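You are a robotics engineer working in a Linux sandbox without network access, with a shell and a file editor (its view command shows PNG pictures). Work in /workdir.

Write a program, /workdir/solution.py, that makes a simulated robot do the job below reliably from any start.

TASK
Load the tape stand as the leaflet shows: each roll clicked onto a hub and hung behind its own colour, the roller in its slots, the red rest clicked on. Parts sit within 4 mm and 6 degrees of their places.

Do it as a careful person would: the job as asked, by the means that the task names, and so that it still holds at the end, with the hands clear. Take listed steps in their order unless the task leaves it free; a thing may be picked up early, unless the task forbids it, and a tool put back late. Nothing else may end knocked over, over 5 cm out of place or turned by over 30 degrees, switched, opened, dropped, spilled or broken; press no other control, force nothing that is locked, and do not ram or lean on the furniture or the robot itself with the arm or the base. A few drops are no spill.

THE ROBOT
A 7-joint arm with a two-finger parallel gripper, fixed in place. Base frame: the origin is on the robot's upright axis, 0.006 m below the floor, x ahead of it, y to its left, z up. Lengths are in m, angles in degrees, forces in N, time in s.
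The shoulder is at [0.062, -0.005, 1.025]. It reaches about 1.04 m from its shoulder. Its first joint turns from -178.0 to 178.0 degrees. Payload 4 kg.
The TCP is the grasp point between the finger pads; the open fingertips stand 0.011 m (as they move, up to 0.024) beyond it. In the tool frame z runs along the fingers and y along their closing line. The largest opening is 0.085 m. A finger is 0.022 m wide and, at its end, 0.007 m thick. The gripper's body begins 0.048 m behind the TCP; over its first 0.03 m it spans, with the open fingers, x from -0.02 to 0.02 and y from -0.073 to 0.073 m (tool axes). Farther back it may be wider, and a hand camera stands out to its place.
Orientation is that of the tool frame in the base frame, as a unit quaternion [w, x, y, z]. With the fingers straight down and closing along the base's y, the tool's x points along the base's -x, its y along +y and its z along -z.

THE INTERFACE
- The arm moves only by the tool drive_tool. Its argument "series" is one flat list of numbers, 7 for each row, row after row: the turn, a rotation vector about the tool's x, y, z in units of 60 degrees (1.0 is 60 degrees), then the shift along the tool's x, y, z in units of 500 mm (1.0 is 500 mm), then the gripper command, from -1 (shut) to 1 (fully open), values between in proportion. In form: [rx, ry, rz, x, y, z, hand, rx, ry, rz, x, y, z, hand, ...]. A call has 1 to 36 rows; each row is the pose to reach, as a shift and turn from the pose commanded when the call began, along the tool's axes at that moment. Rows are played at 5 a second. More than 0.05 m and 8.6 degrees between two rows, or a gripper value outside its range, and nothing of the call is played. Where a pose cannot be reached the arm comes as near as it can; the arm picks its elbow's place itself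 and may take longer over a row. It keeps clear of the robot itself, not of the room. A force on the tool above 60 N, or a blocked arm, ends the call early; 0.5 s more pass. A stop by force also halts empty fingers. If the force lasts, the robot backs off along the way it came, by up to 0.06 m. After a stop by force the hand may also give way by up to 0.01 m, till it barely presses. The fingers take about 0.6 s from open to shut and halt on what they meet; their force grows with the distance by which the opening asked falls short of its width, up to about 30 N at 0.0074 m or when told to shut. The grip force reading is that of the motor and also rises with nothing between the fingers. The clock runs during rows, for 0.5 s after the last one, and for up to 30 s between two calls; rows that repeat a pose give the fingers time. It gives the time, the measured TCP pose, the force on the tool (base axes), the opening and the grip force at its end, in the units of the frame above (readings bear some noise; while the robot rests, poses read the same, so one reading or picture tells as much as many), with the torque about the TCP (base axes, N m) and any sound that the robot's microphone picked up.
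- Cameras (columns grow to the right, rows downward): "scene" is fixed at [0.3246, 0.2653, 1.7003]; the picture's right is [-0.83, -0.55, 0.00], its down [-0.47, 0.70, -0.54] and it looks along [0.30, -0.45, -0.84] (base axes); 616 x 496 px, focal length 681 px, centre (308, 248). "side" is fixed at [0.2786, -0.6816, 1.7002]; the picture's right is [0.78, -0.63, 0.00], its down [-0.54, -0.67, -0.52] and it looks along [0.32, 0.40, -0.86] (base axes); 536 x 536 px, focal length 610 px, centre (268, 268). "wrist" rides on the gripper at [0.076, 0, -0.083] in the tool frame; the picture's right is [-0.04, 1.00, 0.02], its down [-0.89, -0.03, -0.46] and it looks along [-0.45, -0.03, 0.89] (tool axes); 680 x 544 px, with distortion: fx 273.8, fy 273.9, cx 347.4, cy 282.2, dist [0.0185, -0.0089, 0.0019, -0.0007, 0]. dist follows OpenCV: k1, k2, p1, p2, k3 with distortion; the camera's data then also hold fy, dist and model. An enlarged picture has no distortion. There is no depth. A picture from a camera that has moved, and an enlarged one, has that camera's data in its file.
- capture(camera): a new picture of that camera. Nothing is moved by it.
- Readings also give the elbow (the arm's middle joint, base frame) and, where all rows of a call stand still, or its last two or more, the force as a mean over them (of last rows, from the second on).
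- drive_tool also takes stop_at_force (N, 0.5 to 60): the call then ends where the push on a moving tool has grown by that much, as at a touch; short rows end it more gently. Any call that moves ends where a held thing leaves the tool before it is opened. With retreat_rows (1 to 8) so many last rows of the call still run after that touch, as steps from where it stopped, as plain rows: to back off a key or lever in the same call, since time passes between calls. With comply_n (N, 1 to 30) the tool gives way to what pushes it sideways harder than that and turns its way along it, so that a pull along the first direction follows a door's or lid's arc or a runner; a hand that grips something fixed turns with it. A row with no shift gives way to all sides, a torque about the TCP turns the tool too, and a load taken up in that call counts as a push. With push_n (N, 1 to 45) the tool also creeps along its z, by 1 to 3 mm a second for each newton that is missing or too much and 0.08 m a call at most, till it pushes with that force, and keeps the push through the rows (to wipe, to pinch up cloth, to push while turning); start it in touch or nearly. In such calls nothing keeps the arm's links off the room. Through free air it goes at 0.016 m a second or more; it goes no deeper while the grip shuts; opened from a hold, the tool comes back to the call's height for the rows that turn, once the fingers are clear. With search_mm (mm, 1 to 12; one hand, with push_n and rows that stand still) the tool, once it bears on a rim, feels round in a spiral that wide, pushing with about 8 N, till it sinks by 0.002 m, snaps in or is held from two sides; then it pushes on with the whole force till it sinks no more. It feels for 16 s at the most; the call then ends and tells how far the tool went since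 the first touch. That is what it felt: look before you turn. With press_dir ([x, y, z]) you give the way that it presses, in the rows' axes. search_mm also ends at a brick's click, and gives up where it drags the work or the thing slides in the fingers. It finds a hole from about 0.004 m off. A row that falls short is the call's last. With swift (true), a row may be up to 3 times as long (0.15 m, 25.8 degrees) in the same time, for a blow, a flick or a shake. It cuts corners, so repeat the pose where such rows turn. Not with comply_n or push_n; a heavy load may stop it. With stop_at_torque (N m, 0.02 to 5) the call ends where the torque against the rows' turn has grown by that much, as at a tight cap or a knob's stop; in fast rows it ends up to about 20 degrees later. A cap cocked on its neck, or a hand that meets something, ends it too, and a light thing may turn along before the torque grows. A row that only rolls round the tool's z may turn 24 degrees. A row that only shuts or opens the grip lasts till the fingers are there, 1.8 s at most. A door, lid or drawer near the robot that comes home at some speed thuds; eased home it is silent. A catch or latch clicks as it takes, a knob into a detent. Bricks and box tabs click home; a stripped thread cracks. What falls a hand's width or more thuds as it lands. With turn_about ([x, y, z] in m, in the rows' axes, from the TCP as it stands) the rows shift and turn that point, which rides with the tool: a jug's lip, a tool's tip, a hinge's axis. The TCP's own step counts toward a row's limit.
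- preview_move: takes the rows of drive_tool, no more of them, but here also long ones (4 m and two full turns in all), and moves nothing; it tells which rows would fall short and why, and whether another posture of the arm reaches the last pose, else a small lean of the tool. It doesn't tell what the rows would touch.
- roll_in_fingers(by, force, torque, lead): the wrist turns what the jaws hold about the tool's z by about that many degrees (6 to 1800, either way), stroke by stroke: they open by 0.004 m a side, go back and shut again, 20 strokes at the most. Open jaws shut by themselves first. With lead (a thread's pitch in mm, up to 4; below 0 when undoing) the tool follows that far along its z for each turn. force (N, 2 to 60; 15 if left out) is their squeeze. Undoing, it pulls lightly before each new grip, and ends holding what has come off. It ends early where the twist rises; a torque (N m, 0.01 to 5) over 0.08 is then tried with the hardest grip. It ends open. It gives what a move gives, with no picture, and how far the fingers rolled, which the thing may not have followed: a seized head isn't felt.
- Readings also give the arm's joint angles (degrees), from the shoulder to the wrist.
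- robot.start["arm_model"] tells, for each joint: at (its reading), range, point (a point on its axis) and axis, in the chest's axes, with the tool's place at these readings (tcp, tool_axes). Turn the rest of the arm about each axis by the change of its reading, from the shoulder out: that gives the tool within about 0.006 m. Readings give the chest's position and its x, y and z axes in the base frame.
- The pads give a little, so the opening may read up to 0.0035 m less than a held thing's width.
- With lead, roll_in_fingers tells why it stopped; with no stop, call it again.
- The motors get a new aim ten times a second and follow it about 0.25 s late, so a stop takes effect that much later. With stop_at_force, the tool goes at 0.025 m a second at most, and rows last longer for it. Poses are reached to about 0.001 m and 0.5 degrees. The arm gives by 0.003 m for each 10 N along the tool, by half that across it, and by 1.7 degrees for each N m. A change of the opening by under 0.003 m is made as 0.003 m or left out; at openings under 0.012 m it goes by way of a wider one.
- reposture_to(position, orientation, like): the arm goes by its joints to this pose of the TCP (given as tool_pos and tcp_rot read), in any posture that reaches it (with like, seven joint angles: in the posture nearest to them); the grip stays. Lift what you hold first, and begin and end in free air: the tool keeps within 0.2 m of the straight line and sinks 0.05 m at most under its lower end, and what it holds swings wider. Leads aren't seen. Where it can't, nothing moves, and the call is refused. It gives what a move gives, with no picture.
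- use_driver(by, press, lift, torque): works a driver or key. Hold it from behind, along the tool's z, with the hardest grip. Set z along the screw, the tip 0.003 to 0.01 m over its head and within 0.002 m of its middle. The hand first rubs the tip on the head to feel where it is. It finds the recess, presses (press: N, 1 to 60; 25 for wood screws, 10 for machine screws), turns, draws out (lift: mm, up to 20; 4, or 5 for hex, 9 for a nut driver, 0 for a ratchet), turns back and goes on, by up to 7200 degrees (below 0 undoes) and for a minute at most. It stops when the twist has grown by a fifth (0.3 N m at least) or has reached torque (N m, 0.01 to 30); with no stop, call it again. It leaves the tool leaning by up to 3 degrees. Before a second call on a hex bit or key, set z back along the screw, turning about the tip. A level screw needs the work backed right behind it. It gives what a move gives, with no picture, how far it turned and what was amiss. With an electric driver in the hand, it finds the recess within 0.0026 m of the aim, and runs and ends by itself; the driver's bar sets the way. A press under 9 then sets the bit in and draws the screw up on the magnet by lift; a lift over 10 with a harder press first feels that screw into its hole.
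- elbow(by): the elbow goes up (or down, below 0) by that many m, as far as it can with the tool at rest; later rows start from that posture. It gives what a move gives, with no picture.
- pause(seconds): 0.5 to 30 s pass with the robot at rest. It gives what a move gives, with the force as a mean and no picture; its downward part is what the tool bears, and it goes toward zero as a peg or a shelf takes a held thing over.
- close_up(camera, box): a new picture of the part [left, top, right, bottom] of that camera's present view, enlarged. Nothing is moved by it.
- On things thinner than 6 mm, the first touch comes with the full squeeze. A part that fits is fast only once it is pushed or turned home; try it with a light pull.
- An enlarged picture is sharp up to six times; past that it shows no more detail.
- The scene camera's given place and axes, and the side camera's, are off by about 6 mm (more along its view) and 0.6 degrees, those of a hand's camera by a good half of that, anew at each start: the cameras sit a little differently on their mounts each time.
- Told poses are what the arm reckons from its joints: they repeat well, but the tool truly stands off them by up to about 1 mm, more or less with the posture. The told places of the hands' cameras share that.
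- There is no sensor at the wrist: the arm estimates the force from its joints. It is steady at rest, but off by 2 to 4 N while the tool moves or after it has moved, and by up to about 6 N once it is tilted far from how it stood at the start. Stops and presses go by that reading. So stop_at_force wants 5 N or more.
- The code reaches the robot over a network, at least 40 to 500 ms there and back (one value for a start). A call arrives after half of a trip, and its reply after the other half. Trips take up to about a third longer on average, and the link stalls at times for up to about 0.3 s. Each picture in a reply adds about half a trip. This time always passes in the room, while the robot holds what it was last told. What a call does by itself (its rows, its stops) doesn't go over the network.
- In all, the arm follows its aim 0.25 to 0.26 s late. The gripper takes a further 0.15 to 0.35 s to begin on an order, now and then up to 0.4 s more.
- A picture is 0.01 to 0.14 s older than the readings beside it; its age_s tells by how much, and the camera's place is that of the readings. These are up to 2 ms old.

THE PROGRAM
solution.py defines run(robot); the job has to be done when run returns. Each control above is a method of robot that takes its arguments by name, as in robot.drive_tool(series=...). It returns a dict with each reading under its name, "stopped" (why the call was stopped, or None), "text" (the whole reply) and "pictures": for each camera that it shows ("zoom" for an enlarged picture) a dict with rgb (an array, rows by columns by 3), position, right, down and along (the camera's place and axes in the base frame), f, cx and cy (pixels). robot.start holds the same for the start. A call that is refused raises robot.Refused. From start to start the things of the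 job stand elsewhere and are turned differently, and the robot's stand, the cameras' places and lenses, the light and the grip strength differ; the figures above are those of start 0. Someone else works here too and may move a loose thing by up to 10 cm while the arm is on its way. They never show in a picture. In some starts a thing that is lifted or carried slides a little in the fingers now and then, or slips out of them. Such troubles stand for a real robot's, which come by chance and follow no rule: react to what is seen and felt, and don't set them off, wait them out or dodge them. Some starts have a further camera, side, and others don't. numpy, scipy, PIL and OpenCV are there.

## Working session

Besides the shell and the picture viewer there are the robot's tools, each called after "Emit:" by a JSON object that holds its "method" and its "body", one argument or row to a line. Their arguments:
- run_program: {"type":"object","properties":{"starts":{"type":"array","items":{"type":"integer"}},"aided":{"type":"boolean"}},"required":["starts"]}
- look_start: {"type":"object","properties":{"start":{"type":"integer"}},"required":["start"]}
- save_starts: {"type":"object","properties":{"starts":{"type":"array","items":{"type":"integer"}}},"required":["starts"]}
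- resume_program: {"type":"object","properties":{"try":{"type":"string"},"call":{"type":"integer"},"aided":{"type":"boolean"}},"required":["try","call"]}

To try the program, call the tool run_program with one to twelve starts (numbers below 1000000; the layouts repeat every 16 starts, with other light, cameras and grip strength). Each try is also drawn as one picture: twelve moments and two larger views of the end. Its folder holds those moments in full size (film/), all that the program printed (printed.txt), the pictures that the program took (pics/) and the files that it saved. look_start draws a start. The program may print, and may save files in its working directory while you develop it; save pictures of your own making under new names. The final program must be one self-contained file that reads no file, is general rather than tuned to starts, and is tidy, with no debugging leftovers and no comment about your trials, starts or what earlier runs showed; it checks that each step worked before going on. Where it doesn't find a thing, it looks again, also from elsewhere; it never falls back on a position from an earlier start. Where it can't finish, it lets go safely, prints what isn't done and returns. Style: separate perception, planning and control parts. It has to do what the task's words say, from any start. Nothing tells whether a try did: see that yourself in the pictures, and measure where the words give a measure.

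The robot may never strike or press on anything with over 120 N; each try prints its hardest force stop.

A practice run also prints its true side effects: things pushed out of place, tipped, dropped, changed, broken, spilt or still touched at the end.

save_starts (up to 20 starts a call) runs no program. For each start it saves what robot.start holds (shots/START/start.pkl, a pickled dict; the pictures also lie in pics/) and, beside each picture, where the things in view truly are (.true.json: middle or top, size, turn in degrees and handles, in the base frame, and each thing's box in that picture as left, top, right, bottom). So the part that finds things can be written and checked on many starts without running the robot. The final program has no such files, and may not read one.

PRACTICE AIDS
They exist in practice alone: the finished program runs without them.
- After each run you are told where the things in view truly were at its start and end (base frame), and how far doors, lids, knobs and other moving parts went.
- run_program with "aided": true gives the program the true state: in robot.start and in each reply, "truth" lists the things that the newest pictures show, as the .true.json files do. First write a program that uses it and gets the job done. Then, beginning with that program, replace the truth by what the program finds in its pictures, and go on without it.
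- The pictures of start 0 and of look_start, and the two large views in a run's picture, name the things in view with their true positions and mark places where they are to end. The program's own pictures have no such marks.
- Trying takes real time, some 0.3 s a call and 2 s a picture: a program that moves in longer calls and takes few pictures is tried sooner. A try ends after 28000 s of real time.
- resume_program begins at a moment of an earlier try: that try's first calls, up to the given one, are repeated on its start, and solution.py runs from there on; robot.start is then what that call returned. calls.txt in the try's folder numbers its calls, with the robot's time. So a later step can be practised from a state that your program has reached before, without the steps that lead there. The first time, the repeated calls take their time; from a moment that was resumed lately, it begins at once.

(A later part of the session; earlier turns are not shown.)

```bash
cd /workdir && cat src/e_planning.py
```

```text
# ======================================================================================
# Planning
# ======================================================================================

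# ---- The arm's reach, with the elbow upright ----

SHOULDER = np.array([0.06, 0, 1.025])
UPPER_ARM, FOREARM, WRIST_TO_TCP = 0.4208, 0.3143, 0.3096

# For some joints: the lowest angle used, the comfortable range, and the highest angle used.
JOINT_RANGES = {3: (16, 42, 120, 140), 4: (-160, -120, 120, 160),
                5: (12, 30, 98, 113), 6: (-163, -125, 125, 163)}


def joints_for(tools):
    """The joint angles for each of some tool poses, given as matrices."""
    tools = np.reshape(tools, (-1, 4, 4))
    wrist = tools[:, :3, 3] - WRIST_TO_TCP * tools[:, :3, 2] - SHOULDER
    span = np.linalg.norm(wrist, axis=1)
    bend = np.arccos(np.clip((span ** 2 - UPPER_ARM ** 2 - FOREARM ** 2)
                             / (2 * UPPER_ARM * FOREARM), -1, 1))
    pan = np.arctan2(wrist[:, 1], wrist[:, 0])
    pitch = np.arccos(wrist[:, 2] / span) - np.arctan2(FOREARM * np.sin(bend),
                                                       UPPER_ARM + FOREARM * np.cos(bend))
    forearm = Rotation.from_euler("ZY", np.c_[pan, pitch + bend])
    W = forearm.inv().as_matrix() @ tools[:, :3, :3] @ turn(Z, 180)
    return np.degrees(np.c_[pan, pitch, 0 * pan, bend, -np.arctan2(W[:, 1, 2], W[:, 0, 2]),
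                            np.arccos(np.clip(W[:, 2, 2], -1, 1)),
                            -np.arctan2(W[:, 2, 1], -W[:, 2, 0])])


def tool_for(q):
    upper = turn(Z, q[0]) @ turn(Y, q[1])
    lower = upper @ turn(Z, -q[2]) @ turn(Y, q[3])
    R = lower @ turn(Z, -q[4]) @ turn(Y, q[5]) @ turn(Z, 180 - q[6])
    return Pose(R, SHOULDER + (UPPER_ARM * upper + FOREARM * lower + WRIST_TO_TCP * R) @ Z)


def strain(tools, shift=0):
    """The cost of each tool pose: none in the joints' middle ranges, infinite out of reach."""
    tools = np.array(tools).reshape(-1, 4, 4)
    tools[:, :3, 3] += shift
    q, cost = joints_for(tools), 0
    for joint, (lowest, low, high, highest) in JOINT_RANGES.items():
        excess = np.maximum((low - q[:, joint]) / (low - lowest),
                            (q[:, joint] - high) / (highest - high))
        cost = cost + np.where(excess < 1, np.maximum(excess, 0) ** 2, np.inf)
    return cost


# ---- Room for the hand ----

APPROACH, HOVER, LIFT = 0.055, 0.045, 0.03


class Room:
    """Tells how much room there is among the known things, leaving out one loose part."""

    def __init__(self, scene, but=None):
        self.scene = scene
        self.cloud = np.vstack([thing.cloud() for thing in scene.things(but)])

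    def around(self, thing):
        corners = thing.corners()
        near = ((self.cloud > corners.min(0) - 0.03) & (self.cloud < corners.max(0) + 0.03)).all(1)
        return min(thing.distance(self.cloud[near]).min(initial=0.03),
                   self.scene.backdrop.distance(corners).min())

    def under(self, hand):
        """The hand's room over the ground, less a margin that grows away from the fingertips."""
        margin = 0.04 * MM * np.maximum(-hand.shape.corners()[:, 2], 0)
        return (self.scene.ground.distance(hand.corners()) - margin).min()

    def crowding(self, tool, width, opening):
        """The cost of the hand's coming in along its fingers and closing on a width."""
        hands = [hand_at(tool, width)] + [hand_at(tool.shifted(-back * tool.z), opening)
                                          for back in (0, 0.015, 0.035, APPROACH)]
        if min(self.under(hand) for hand in hands[:2]) < 0.001:
            return np.inf
        gap = 0.008
        for hand in hands:
            gap = min(gap, self.around(hand))
            if gap < 0.001:
                return np.inf
        return ((0.008 - gap) / 0.005) ** 2


def raised(room, tool, load, height):
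    """The pose lifted till the hand and its load are over a height, and drawn back
    toward the robot as far as its reach and the leaflet ask."""
    things = carried(tool, load)
    lift = max(0, height - min(thing.bottom() for thing in things))
    inward = unit(level(SHOULDER - tool.p + WRIST_TO_TCP * tool.z))
    shifts = lift * Z + np.outer(np.linspace(0, lift, 9), inward)
    costs = strain([tool.matrix()] * len(shifts), shifts) + np.linspace(0, 2, 9)
    return tool.shifted(shifts[costs.argmin()])


def carried(tool, load):
    """The hand at a pose, and the load that it holds there."""
    return [hand_at(tool, 0.07)] + ([load.at(tool @ load.pose)] if load else [])


def plan_route(scene, start, goal, load):
    """Postures to pass by the joints, from above the start to above the goal."""
    room, board = Room(scene), scene.stand.pose.p[2]

    def is_clear(a, b):
        steps = 2 + int(abs(b - a).max() / 4 + abs(b - a)[:4].max() / 1.5)
        return all(thing.bottom() > board + 0.045 and room.around(thing) > 0.014
                   for q in np.linspace(a, b, steps) for thing in carried(tool_for(q), load))

    for height in board + np.array([0.06, 0.08, 0.1, 0.12, 0.15, 0.19, 0.24]):
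        a, b = joints_for([raised(room, end, load, height).matrix() for end in (start, goal)])
        middle = tool_for((a + b) / 2)
        detours = [joints_for(raised(room, middle.shifted(-back * X), load, height).matrix())[0]
                   for back in (0, 0.06, 0.14)]
        for route in [[a, b]] + [[a, via, b] for via in detours]:
            if all(is_clear(*leg) for leg in zip(route, route[1:])):
                return route
    return None


def plan_view(scene, bracket, point, distance, twist=0, slant=0):
    """A tool pose from which the camera sees a point past the fingers. It is twisted and
    slanted about as asked, and leans toward the robot as far as the reach calls for."""
    room, tools, costs = Room(scene), [], []
    outward = turn(Z, heading(point - SHOULDER))
    for lean, roll in itertools.product(range(-30, 66, 5), range(-120, 121, 15)):
        sight = outward @ turn(Y, -lean) @ turn(Z, roll) @ turn(Y, -slant)
        R = sight @ turn(Y, -10) @ DOWN
        tools.append(Pose(R, point + distance * sight @ Z - R @ bracket.p))
        costs.append((lean / 25) ** 2 + ((roll - twist) / 40) ** 2)
    costs = costs + strain([tool.matrix() for tool in tools])
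    for i in np.argsort(costs)[:np.isfinite(costs).sum()]:
        hand = hand_at(tools[i], FULL_OPENING)
        if min(room.around(hand), room.under(hand)) > 0.018:
            return tools[i]
    return None


# ---- Grips ----

Hold = namedtuple("Hold", "hand width cost")  # hand: the tool's pose in the part's frame
Stance = namedtuple("Stance", "cost tool opening hold skew")


def hand_across(width, lean, lowest=None, along=0, short=0):
    """The tool closed along y on a width, leaning about y, its fingertips down to a level."""
    sine, cosine = abs(np.sin(np.radians(lean))), np.cos(np.radians(lean))
    past = 0.007 + 0.004 * sine ** 2 - short
    height = 0 if lowest is None else lowest + past * cosine + 0.011 * sine
    R = turn(Y, -lean) @ DOWN
    return Pose(R, (along, 0, height) - (fingertip(width) - past) * R[:, 2])


def bar_holds(kind, scale):
    """A bar is held a little toward the camera, which then sees that end of it."""
    width = 2 * BAR_HALF_WIDTH * scale
    axes, depth = {"roller": (Pose(turn(Y, 90)), BAR_HALF_WIDTH * scale),
                   "rest": (Pose(turn(Z, 90)), REST_HALF_HEIGHT * scale)}[kind]
    for lean, along in itertools.product(range(-10, 61, 10), (-80, -60, -40, -20, 0, 20, 40, 65)):
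        cost = ((along - 20) / 35) ** 2 + ((lean - 10) / 60) ** 2
        for over, extra in ((0.0022, 0), (0.005, 0.4)) if along + 2 * lean >= 20 else ():
            yield Hold(axes @ hand_across(width, lean, over - depth, along * scale), width,
                       cost + extra)
    if kind == "rest":  # By its upper edge when it lies on its side, to tip it over.
        for lean, along in itertools.product((0, 15, 30, 45), (20, -20, -60)):
            hand = hand_across(2 * depth, lean, width / 2 - 0.006 - lean * 1e-4, along * scale)
            yield Hold(Pose(turn(Y, 90)) @ axes @ hand, 2 * depth, 2 + (lean - along) / 20)


def round_holds(kind, scale):
    """Holds across a diameter; for awkward poses, also by a hub's flange or a roll's faces."""
    width = 2 * scale * (BARREL_RADIUS if kind == "hub" else ROLL_RADIUS)
    if kind == "spool":
        for lean, side, short in itertools.product((*range(50, 70, 5), *range(70, 131, 10), 20, 160),
                                                   (1, -1), (0, 0.004)):
            yield Hold(hand_across(width, side * lean, short=short), width,
                       200 * short + 0.4 * (side < 0))
    else:
        for lean in (-45, -30, -20, -10, 0, 10, 20, 30, 45, 60):
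            yield Hold(hand_across(width, lean, 0.0025 - ROLL_HALF * scale), width,
                       (lean / 40) ** 2)
    if kind == "hub":
        width, flange = 2 * FLANGE_RADIUS * scale, Pose(p=(0, 0, -11 * scale))
        for lean in (75, 90, 105, 130):
            yield Hold(flange @ hand_across(width, lean, short=0.004), width, 2)
    else:
        width = 2 * ROLL_HALF * scale
        for side in (90, -90):
            hand = hand_across(width, 0, FLANGE_RADIUS * scale + 0.0015)
            yield Hold(Pose(turn(X, side)) @ hand, width, 6)


@lru_cache(maxsize=None)
def symmetries(kind):
    """The turns that leave a kind of part as it is, as matrices."""
    step = {"roll": 15, "hub": 15, "spool": 5, "roller": 5, "rest": 180}[kind]
    flips = (0,) if kind in ("hub", "spool") else (0, 180)
    return np.array([Pose(turn(Y, flip) @ turn(Z, degrees)).matrix()
                     for flip in flips for degrees in range(0, 360, step)])


def stances(kind, poses, hold, rise, near=None, skews=(0,)):
    """The tool poses in reach that have a hold on a part at one of some poses, best first.
    With a skew, the jaws come down askew of a bar and turn it as they close."""
    ways = (np.array([pose.matrix() for pose in poses])[:, None] @ symmetries(kind)).reshape(-1, 4, 4)
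    square, heights = ways @ hold.hand.matrix(), ways[:, 2, 3] - ways[:, 2, 3].min()
    square, heights = (a[square[:, 2, 2] < -0.3] for a in (square, heights))
    found = []
    for skew in skews if len(square) else ():
        tools = square.copy()
        tools[:, :3, :3] = turn(Z, skew) @ square[:, :3, :3]
        tools[:, :3, 3] += (square - tools)[:, :3, :3] @ PADS
        costs = np.max([strain(tools, shift) for shift in
                        (0, rise * Z, -APPROACH * tools[:, :3, 2])], axis=0)
        costs += 2 * (1 + tools[:, 2, 2]) + 2 * tools[:, 2, 1] ** 2 + abs(skew) / 10
        costs += 0.1 * (1 - tools[:, 0, 0]) + heights / 0.004
        if near is not None:
            costs += 2 * np.linalg.norm(tools[:, :3, :3] - near.R, axis=(1, 2))
        slant = np.radians(abs(skew))
        across = hold.width / np.cos(slant) + 0.032 * np.tan(slant)
        for i in np.flatnonzero(np.isfinite(costs)):
            tool = Pose(tools[i, :3, :3], tools[i, :3, 3])
            found += [Stance(costs[i] + extra, tool, min(across + play, FULL_OPENING), hold, skew)
                      for play, extra in ((0.014, 0), (0.007, 0.7))]
    return sorted(found, key=lambda stance: stance.cost)


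def roomiest(room, options, part=None):
    """The best of some stances once their crowding counts. A part to be picked up
    needs room to swing in line with the jaws."""
    best = Stance(np.inf, None, None, None, 0)
    for stance in options:
        if stance.cost >= best.cost:
            break
        cost = stance.cost + room.crowding(stance.tool, stance.hold.width, stance.opening)
        if cost < best.cost and (part is None or swings_freely(room, part, stance)):
            best = stance._replace(cost=cost)
    return best


def swings_freely(room, part, stance):
    needed = min(0.002, room.around(part) - 0.001) if stance.skew else 0
    angles = np.linspace(0, stance.skew, 1 + abs(stance.skew) // 5)[1:]
    return all(room.around(swung) > needed
               for swung in swivelled(part, stance.tool.out(PADS), angles))


def plan_grip(scene, part, targets):
    """The stance in which to take a part so that it can be put at one of some poses."""
    room, options = Room(scene, part), []
    skews = (0, 15, -15, 30, -30, 45, -45) if part.kind in BARS else (0,)
    for hold in (bar_holds if part.kind in BARS else round_holds)(part.kind, part.scale):
        picks = stances(part.kind, [part.pose], hold, LIFT, skews=skews)
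        places = stances(part.kind, targets, hold, HOVER) if picks else []
        if places:
            options.append((hold.cost + picks[0].cost + places[0].cost, hold, picks, places))
    best, lowest = None, np.inf
    for bound, hold, picks, places in sorted(options, key=lambda option: option[0]):
        if bound >= lowest:
            break
        pick = roomiest(room, picks, part)
        cost = hold.cost + pick.cost + (roomiest(room, places).cost if pick.tool else 0)
        if cost < lowest:
            best, lowest = pick, cost
    return best


def plan_placing(scene, load, width, targets, near=None):
    """The stance that puts the held load at one of some poses."""
    hold = Hold(load.pose.inverse(), width, 0)
    best = roomiest(Room(scene), stances(load.kind, targets, hold, HOVER, near))
    return best if best.tool else None


def plan_letting_go(load, width, point):
    """An upright stance with the load's lowest point at a point, however it is held."""
    tool = Pose(turn(Z, heading(point)) @ DOWN, point)
    rise = point[2] - min(thing.bottom() for thing in carried(tool, load))
    return Stance(0, tool.shifted(rise * Z), min(width + 0.014, FULL_OPENING), None, 0)


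def plan_tamping(scene, part):
    """The stance in which the fingertips rest on top of a part, to press it home."""
    opening, top, axes = {"roll": (34 * part.scale, ROLL_HALF, Pose()),
                          "rest": (0.0, REST_HALF_HEIGHT, Pose(turn(Z, 90)))}[part.kind]
    options = []
    for lean in (0, 8, -8, 16):
        hold = Hold(axes @ hand_across(opening, lean, top * part.scale), opening, abs(lean) / 8)
        options += [stance._replace(cost=stance.cost + hold.cost, opening=opening)
                    for stance in stances(part.kind, [part.pose], hold, LIFT)]
    best = roomiest(Room(scene, part), sorted(options, key=lambda stance: stance.cost))
    return best if best.tool else None


# ---- Where parts go ----

class Seat(namedtuple("Seat", "anchor axes middle entry")):
    """A part's place on another thing, and the height over it at which they engage (mm)."""

    @property
    def pose(self):
        return Pose(self.anchor.pose.R @ self.axes, self.anchor.out(self.middle))


def seat_on_stand(scene, name):
    if name == "rest":
        return Seat(scene.stand, np.eye(3), (PIN_X, 0, POST_TOP + REST_HALF_HEIGHT), 8)
    if name == "roller":
        return Seat(scene.stand, turn(X, 90), (ROLLER_X, 0, ROLLER_Z), 14)
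    y = BAY_PITCH * (1 - scene.bay_colours.index(name))
    return Seat(scene.stand, turn(X, 90), (BAY_X, y, BAY_Z), 28)


def seat_on_hub(hub):
    return Seat(hub, np.eye(3), (0, 0, 0), 20)


def seat_in_socket(socket):
    return Seat(socket, np.eye(3), (0, 0, SOCKET_TOP + FLANGE_BACK + 0.3), 12)


def free_places(scene, part):
    """Poses in which to let a part go on the board, nearby and well clear of other things."""
    room, places = Room(scene, part), []
    spots = [scene.stand.out((x, y, 0)) for x in range(-90, 91, 30)
             for y in range(-360, 361, 40) if abs(y) > 150]
    spots.sort(key=lambda spot: length(spot - part.pose.p) + 2 * length(spot - SHOULDER))
    for spot in spots:
        for (R, height), yaw in itertools.product(LAID_OUT[part.kind], range(0, 360, 45)):
            lying = part.at(Pose(scene.stand.pose.R @ turn(Z, yaw) @ R,
                                 spot + height * part.scale * Z))
            x, y, _ = scene.stand.into(lying.corners()).T
            on_board = BOARD_X[0] + 20 < x.min() and abs(y).max() < BOARD_Y[1] - 10
            if on_board and room.around(lying) > 0.022:
                places += [lying.pose.shifted(drop * Z) for drop in (0, 0.003, 0.007)]
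        if len(places) >= 100 * len(LAID_OUT[part.kind]):
            break
    return places
```

```bash
cd /workdir && cat src/a_geometry.py src/b_shape.py src/c_kit.py
```

```text
"""Load the tape stand: rolls clicked onto hubs and hung, the roller slotted, the rest clicked on.

The file has five parts: geometry, the shapes of the kit and the hand, perception,
planning and control. The job itself is at the end.
"""
import itertools
import re
from collections import namedtuple
from functools import cached_property, lru_cache

import cv2
import numpy as np
from scipy.optimize import least_squares
from scipy.spatial import ConvexHull
from scipy.spatial.transform import Rotation

# ======================================================================================
# Geometry
# ======================================================================================

X, Y, Z = np.eye(3)
MM = 0.001


def unit(v):
    v = np.asarray(v, float)
    return v / np.maximum(np.linalg.norm(v, axis=-1, keepdims=True), 1e-12)


def length(v):
    return float(np.linalg.norm(v))


def spin(rotvec):
    """Rotation matrix of a rotation vector in radians."""
    return cv2.Rodrigues(np.array(rotvec, float))[0]


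def turn(axis, degrees):
    return spin(unit(axis) * np.radians(degrees))


def turn_of(R):
    """Rotation vector of a matrix, in degrees."""
    return Rotation.from_matrix(R).as_rotvec(degrees=True)


def angle(a, b):
    return float(np.degrees(np.arctan2(length(np.cross(a, b)), np.dot(a, b))))


def swing(a, b):
    """The smallest rotation that takes direction a to direction b."""
    axis = np.cross(a, b)
    if length(axis) < 1e-9:
        axis = np.cross(a, X if abs(unit(a)[0]) < 0.9 else Y)
    return turn(axis, angle(a, b))


def heading(v):
    return float(np.degrees(np.arctan2(v[1], v[0])))


def level(v):
    return np.array([v[0], v[1], 0.0])


class Pose:
    """A frame: its axes (the columns of R) and its origin p."""

    def __init__(self, R=np.eye(3), p=(0, 0, 0)):
        self.R, self.p = np.array(R, float), np.array(p, float)

    x = property(lambda self: self.R[:, 0])
    y = property(lambda self: self.R[:, 1])
    z = property(lambda self: self.R[:, 2])

    def __matmul__(self, other):
        return Pose(self.R @ other.R, self.out(other.p))

    def inverse(self):
        return Pose(self.R.T, -self.R.T @ self.p)

    def out(self, points):
        """Points of this frame, in the outer frame."""
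        return np.asarray(points) @ self.R.T + self.p

    def into(self, points):
        """Points of the outer frame, in this frame."""
        return (np.asarray(points) - self.p) @ self.R

    def shifted(self, by):
        return Pose(self.R, self.p + by)

    def turned(self, R, about=None):
        about = self.p if about is None else about
        return Pose(R @ self.R, about + R @ (self.p - about))

    def matrix(self):
        M = np.eye(4)
        M[:3, :3], M[:3, 3] = self.R, self.p
        return M

    def gap(self, other):
        """The distance and the angle between two poses."""
        return length(other.p - self.p), length(turn_of(self.R.T @ other.R))


def frame(x, z):
    return np.stack([x, np.cross(z, x), z], 1)


DOWN = frame(X, -Z)


# ======================================================================================
# Shapes. The kit is drawn in mm at its nominal size; its real size is measured.
# ======================================================================================

class Shape:
    """A rigid thing: edges to match against pictures, and convex solids that fill it."""

    def __init__(self, spacing=2.1):
        self.spacing = spacing
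        self.points, self.tangents = np.zeros((0, 3)), np.zeros((0, 3))
        self.cylinders, self.solids, self.planes = [], [], []

    def add_edges(self, points, tangents):
        self.points = np.vstack([self.points, points])
        self.tangents = np.vstack([self.tangents, tangents])

    def along(self, a, b):
        a, b = np.asarray(a, float), np.asarray(b, float)
        n = max(1, int(length(b - a) / self.spacing))
        return a + np.outer((np.arange(n) + 0.5) / n, b - a), np.tile(unit(b - a), (n, 1))

    def line(self, a, b):
        self.add_edges(*self.along(a, b))

    def loop(self, corners):
        for a, b in zip(corners, np.roll(corners, -1, axis=0)):
            self.line(a, b)

    @staticmethod
    def spokes(n):
        t = np.arange(n) * 2 * np.pi / n
        return np.stack([np.cos(t), np.sin(t), 0 * t], 1)

    def ring(self, centre, radius):
        spokes = self.spokes(max(10, int(2 * np.pi * radius / self.spacing)))
        self.add_edges(centre + radius * spokes, np.cross(Z, spokes))

    def solid(self, corners):
        corners = np.array(corners, float)
        self.solids.append(corners)
        self.planes.append(np.unique(ConvexHull(corners).equations.round(5), axis=0))

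    def box(self, xs, ys, zs):
        self.solid(list(itertools.product(xs, ys, zs)))

    def drum(self, radius, z0, z1, at=(0, 0)):
        self.solid(np.vstack([radius * self.spokes(20) + (*at, z) for z in (z0, z1)]))

    def cylinder(self, radius, z0, z1, at=(0, 0)):
        for z in (z0, z1):
            self.ring((*at, z), radius)
        self.cylinders.append((np.array([*at, z0]), np.array([*at, z1]), radius))
        self.drum(radius, z0, z1, at)

    def include(self, other, offset):
        self.add_edges(other.points + offset, other.tangents)
        self.cylinders += [(a + offset, b + offset, r) for a, b, r in other.cylinders]
        for corners in other.solids:
            self.solid(corners + offset)

    def corners(self):
        return np.vstack(self.solids)

    @cached_property
    def cloud(self):
        """Points spread thinly over the shape, for clearance checks."""
        sides = [self.edges_from(eye)[0] for eye in (1e4 * X, 1e4 * Y)]
        points = np.vstack([self.corners()] + sides)
        return points[np.unique((points / 4).round(), axis=0, return_index=True)[1]]

    def edges_from(self, eye):
        """Points and tangents of the sharp edges and of the cylinders' outlines."""
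        parts = [(self.points, self.tangents)]
        for a, b, radius in self.cylinders:
            toward = level(eye - a)
            if length(toward) > 1.5 * radius:
                c = radius / length(toward)
                for s in (np.sqrt(1 - c * c), -np.sqrt(1 - c * c)):
                    side = radius * (c * unit(toward) + s * np.cross(Z, unit(toward)))
                    parts.append(self.along(a + side, b + side))
        return np.vstack([p for p, _ in parts]), np.vstack([t for _, t in parts])

    def hides(self, points, eye, grow):
        """Which of the points have one of the solids between themselves and the eye."""
        hidden = np.zeros(len(points), bool)
        for planes in self.planes:
            here = points @ planes[:, :3].T + planes[:, 3] - grow
            there = planes[:, :3] @ eye + planes[:, 3] - grow
            if there.max() < 0:
                continue
            crossing = here / (here - there + 1e-12)
            enter = np.where(here > there, crossing, 0).max(1)
            leave = np.where(here <= there, crossing, 1).min(1)
            hidden |= np.maximum(enter, 0) < np.minimum(leave, 1)
        return hidden

    def distance(self, points):
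        """About how far each point lies outside the shape."""
        return np.min([(points @ p[:, :3].T + p[:, 3]).max(1) for p in self.planes], axis=0)


class Thing:
    """A shape at a pose and a size (m for each mm of its drawing)."""

    def __init__(self, shape, pose, scale, kind=None, colour=None):
        self.shape, self.pose, self.scale = shape, pose, scale
        self.kind, self.colour, self.name = kind, colour, colour or kind

    def at(self, pose):
        return Thing(self.shape, pose, self.scale, self.kind, self.colour)

    def out(self, points):
        return self.pose.out(np.asarray(points, float) * self.scale)

    def into(self, points):
        return self.pose.into(points) / self.scale

    def corners(self):
        return self.out(self.shape.corners())

    def cloud(self):
        return self.out(self.shape.cloud)

    def hides(self, points, eye, grow):
        return self.shape.hides(self.into(points), self.into(eye), grow)

    def distance(self, points):
        return self.shape.distance(self.into(points)) * self.scale

    def bottom(self):
        return self.corners()[:, 2].min()


# The stand's frame: origin under the middle of its base, x to its back, y to its left.
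BASE_TOP, STAND_TOP = 19.8, 65.0
BAY_PITCH, BAY_X, BAY_Z = 64.55, 42.7, 55.7
ROLLER_X, ROLLER_Z = -13.5, 41.6
PIN_X, PIN_Y, POST_TOP = -45.8, 95.8, 37.8
LABEL_X = -66.9
BOARD_X, BOARD_Y, BOARD_THICKNESS = (-121, 151), (-424, 424), 12
SOCKET_PLACES, SOCKET_TOP = [(-45.4, 191.8), (-45.4, 277.6), (-45.4, 363.4)], 11.8
ROLL_RADIUS, ROLL_HALF = 28.6, 9.5
BARREL_RADIUS, FLANGE_RADIUS, FLANGE_BACK = 12.5, 18, 12.5
BAR_HALF_WIDTH, REST_HALF_HEIGHT = 9.0, 7.9


def add_fork(shape, x, y, top):
    """An upright plate with a chamfered slot."""
    half = [(4.7, top - 13.3), (4.7, top - 5.1), (8.55, top), (11, top), (18, BASE_TOP)]
    profile = half + [(-a, z) for a, z in half[::-1]]
    faces = (y - 2.45, y + 2.45)
    for face in faces:
        shape.loop([(x + a, face, z) for a, z in profile])
    for a, z in profile:
        shape.line((x + a, faces[0], z), (x + a, faces[1], z))
    for side in (1, -1):
        prong = half[1:] + [(4.7, BASE_TOP)]
        shape.solid([(x + side * a, face, z) for a, z in prong for face in faces])
    shape.box((x - 6, x + 6), faces, (BASE_TOP, top - 13.3))


def rectangle(xs, ys, z):
    return [(xs[0], ys[0], z), (xs[1], ys[0], z), (xs[1], ys[1], z), (xs[0], ys[1], z)]


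def stand_shape():
    shape = Shape(2.4)
    shape.box((-80, 80), (-115, 115), (0, BASE_TOP))
    shape.loop(rectangle((LABEL_X - 9.1, LABEL_X + 9.1), (-100.9, 100.9), BASE_TOP))
    for y in (-BAY_PITCH, 0, BAY_PITCH):
        shape.loop(rectangle((LABEL_X - 7.3, LABEL_X + 7.3), (y - 29.2, y + 29.2), BASE_TOP))
        for side in (1, -1):
            add_fork(shape, BAY_X, y + side * 16.35, STAND_TOP)
    for side in (1, -1):
        add_fork(shape, ROLLER_X, side * 94.45, 50.8)
        shape.cylinder(7.5, BASE_TOP, POST_TOP, (PIN_X, side * PIN_Y))
        shape.cylinder(4, POST_TOP, 43.5, (PIN_X, side * PIN_Y))
        shape.ring((PIN_X, side * PIN_Y, 45.8), 2.5)
    return shape


def roll_shape():
    shape = Shape(1.5)
    shape.cylinder(ROLL_RADIUS, -ROLL_HALF, ROLL_HALF)
    for z, radius in itertools.product((-ROLL_HALF, ROLL_HALF), (12.85, 15.0)):
        shape.ring((0, 0, z), radius)
    return shape


def hub_shape():
    """Its z runs from the flange to the barrel's free end."""
    shape = Shape(1.2)
    shape.cylinder(FLANGE_RADIUS, -FLANGE_BACK, -ROLL_HALF)
    shape.cylinder(BARREL_RADIUS, -ROLL_HALF, 7.5)
    shape.ring((0, 0, 9.7), 10.8)
    shape.drum(10.8, 0, 9.7)
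    shape.cylinder(7.5, 9.7, 12.7)
    shape.cylinder(4, 12.7, 22.7)
    shape.cylinder(4, -22.6, -FLANGE_BACK)
    for z in (23.7, -23.6):
        shape.ring((0, 0, z), 3)
    return shape


def spool_shape():
    """A roll on its hub."""
    shape = hub_shape()
    shape.include(roll_shape(), np.zeros(3))
    return shape


def socket_shape():
    shape = Shape(1.2)
    shape.cylinder(15, 0, SOCKET_TOP)
    shape.ring((0, 0, SOCKET_TOP), 4.7)
    return shape


def roller_shape():
    shape = Shape(1.5)
    shape.cylinder(BAR_HALF_WIDTH, -90.1, 90.1)
    shape.cylinder(4, -100.5, 100.5)
    return shape


def rest_shape():
    shape = Shape(1.5)
    xs, ys = (-BAR_HALF_WIDTH, BAR_HALF_WIDTH), (-106.8, 106.8)
    zs = (-REST_HALF_HEIGHT, REST_HALF_HEIGHT)
    shape.box(xs, ys, zs)
    for z in zs:
        shape.loop(rectangle(xs, ys, z))
        for y in (-PIN_Y, PIN_Y):
            shape.ring((0, y, z), 4.55)
    for x, y in itertools.product(xs, ys):
        shape.line((x, y, zs[0]), (x, y, zs[1]))
    return shape


def cradle_shape():
    """The two saddles on the board in which the roller is laid out."""
    shape = Shape(4)
    for y, (xs, top) in itertools.product((-353, -212), (((-70, -64), 14), ((-64, -46), 5),
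                                                         ((-46, -40), 14))):
        shape.box(xs, (y - 6, y + 6), (0, top))
        shape.loop(rectangle(xs, (y - 6, y + 6), top))
    return shape


def backdrop_shape():
    """The room behind the board in which the leaflet stands."""
    shape = Shape()
    outline = [(160, -20), (290, 330), (600, 330), (600, -20)]
    shape.solid([(x, y, z) for x, z in outline for y in (-370, 370)])
    return shape


def ground_shape():
    """The table, the board and the stand's base plate."""
    shape = Shape(5)
    shape.box((-2000, 2000), (-2000, 2000), (-500, -BOARD_THICKNESS))
    shape.box(BOARD_X, BOARD_Y, (-100, 0))
    shape.box((-80, 80), (-115, 115), (-100, BASE_TOP))
    shape.loop(rectangle(BOARD_X, BOARD_Y, 0))
    shape.loop(rectangle((-80, 80), (-115, 115), BASE_TOP))
    return shape


def fingertip(opening):
    """How far the fingertips stand beyond the TCP at an opening (both in m)."""
    return -0.033 + np.sqrt(0.057 ** 2 - (opening / 2 - 0.006) ** 2)


@lru_cache(maxsize=None)
def hand_shape(opening_mm):
    """The gripper with its camera, in mm in the tool frame."""
    shape, w, tip = Shape(), opening_mm / 2, fingertip(opening_mm * MM) / MM
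    for s in (1, -1):
        shape.box((-11, 11), (s * w, s * (w + 7)), (tip - 39, tip))
        rib = [(7, w, tip - 5), (7, w + 10.5, tip - 5), (7, w + 13, tip - 14),
               (8, w + 14, tip - 42), (8, w, tip - 42)]
        links = [(14, w + 3, tip - 38), (14, w + 18, tip - 38), (14, w + 31, tip - 50),
                 (19, w + 1, tip - 54), (20, 8, -85), (20, 57 + w / 2.5, -85),
                 (20, 57 + w / 2.5, -68)]
        for corners in (rib, links):
            shape.solid([(t * x, s * y, z) for x, y, z in corners for t in (1, -1)])
    shape.box((-20, 20), (-34, 34), (-95, -48))
    shape.drum(42, -330, -94)
    shape.box((62, 106), (-24, 24), (-114, -73))
    shape.box((-54, -28), (-19, 19), (-116, -75))
    shape.box((30, 78), (-47, 47), (-160, -132))
    return shape


def hand_at(tool, opening):
    return Thing(hand_shape(round(opening / MM)), tool, MM)


STAND, SOCKET, CRADLE = stand_shape(), socket_shape(), cradle_shape()
BACKDROP, GROUND = backdrop_shape(), ground_shape()
SHAPES = {"roll": roll_shape(), "hub": hub_shape(), "spool": spool_shape(),
          "roller": roller_shape(), "rest": rest_shape()}
TAPE_COLOURS, BARS = ("pink", "green", "orange"), ("roller", "rest")
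FULL_OPENING = 0.085
PADS = np.array([0, 0, 0.012])  # About where the pads meet a part, in the tool frame.


def attitudes(*rows):
    """From rows of tilt about y, tilt about x and the middle's height: (axes, height)."""
    return [(turn(X, pitch) @ turn(Y, tilt), height) for tilt, pitch, height in rows]


# How each part lies on a flat top, how it may lie on other things, and how it can be let
# go on a flat top so that it ends up handy.
LYING = {"roll": attitudes((0, 0, 9.5), (90, 0, 28.6)),
         "hub": attitudes((0, 0, 24.5), (36, 0, 21.2), (108, 0, 13.6)),
         "spool": attitudes((0, 0, 24.5), (30, 0, 22.3), (90, 0, 28.6)),
         "roller": attitudes((0, 90, 12)),
         "rest": attitudes((0, 0, 7.9))}
PROPPED = {kind: attitudes(*[(tilt, 0, height) for tilt in (0, 22, 45, 65, 88)
                             for height in (25, 50)]) for kind in ("roll", "spool")}
PROPPED["hub"] = attitudes(*[(tilt, 0, 28) for tilt in (20, 60, 85, 130, 170)])
PROPPED.update({kind: attitudes(*[(0, flat + pitch, height) for pitch, height in (
    (6, 20), (14, 32), (22, 45), (0, 32), (8, 48), (0, 60), (14, 65))])
    for kind, flat in (("roller", 90), ("rest", 0))})
LAID_OUT = {"roll": attitudes((0, 0, 9.5), (25, 0, 20.7), (50, 0, 28)),
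            "hub": attitudes((36, 0, 21.2), (48, 0, 21.8)),
            "spool": attitudes((30, 0, 22.5), (150, 0, 22.5), (55, 0, 29), (125, 0, 29)),
            "roller": attitudes((0, 90, 9), (0, 100, 26)),
            "rest": attitudes((0, 0, 7.9), (39, 0, 11.8), (0, 10, 26.5))}


class Scene:
    """What is known of the bench: the stand, the board's fittings and the parts."""

    def __init__(self, stand, bay_colours):
        self.stand, self.scale, self.bay_colours = stand, stand.scale, bay_colours
        self.ground, self.backdrop, self.cradle = (
            Thing(shape, stand.pose, stand.scale) for shape in (GROUND, BACKDROP, CRADLE))
        self.sockets = [Thing(SOCKET, Pose(stand.pose.R, stand.out((x, y, 0))), stand.scale)
                        for x, y in SOCKET_PLACES]
        self.loose, self.placed, self.last_seen = [], {}, {}
        self.clicked = set()  # The names of the parts that have been heard to click.
        self.hints = {}  # For each name, where that part lay last and where it was going.

    def part(self, kind, colour, pose):
        return Thing(SHAPES[kind], pose, self.scale, kind, colour)

    def things(self, but=None):
        """All that stands on the ground, except for one loose part."""
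        loose = [t for t in self.loose if but is None or not self.same(t, but)]
        return [self.stand, self.cradle, *self.sockets, *self.placed.values(), *loose]

    @staticmethod
    def same(a, b):
        return a.name == b.name and (a.kind != "hub" or length(a.pose.p - b.pose.p) < 0.018)

    def named(self, name):
        return [part for part in self.loose if part.name == name]

    def sort_of(self, name):
        """The kind and the colour of the part of a name."""
        if name in TAPE_COLOURS:
            return "spool" if name in self.clicked else "roll", name
        return name, None

    def missing(self, name):
        """How many parts of a name are neither in their places nor known to lie somewhere."""
        count = len(set(TAPE_COLOURS) - self.clicked) if name == "hub" else name not in self.placed
        return count - len(self.named(name))

    def forget(self, part):
        self.loose = [t for t in self.loose if not self.same(t, part)]

    def note(self, part):
        self.forget(part)
        self.loose.append(part)
        self.last_seen[part.name] = part.pose.p

    def socket_under(self, part):
        near = [s for s in self.sockets if length(level(s.pose.p - part.pose.p)) < 0.006]
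        return near[0] if near else None

    def floor_at(self, point):
        """The height of the flat top under a point."""
        x, y, _ = self.stand.into(point)
        on_board = BOARD_X[0] < x < BOARD_X[1] and BOARD_Y[0] < y < BOARD_Y[1]
        z = BASE_TOP if abs(x) < 80 and abs(y) < 115 else 0 if on_board else -BOARD_THICKNESS
        return self.stand.pose.p[2] + z * self.scale
```

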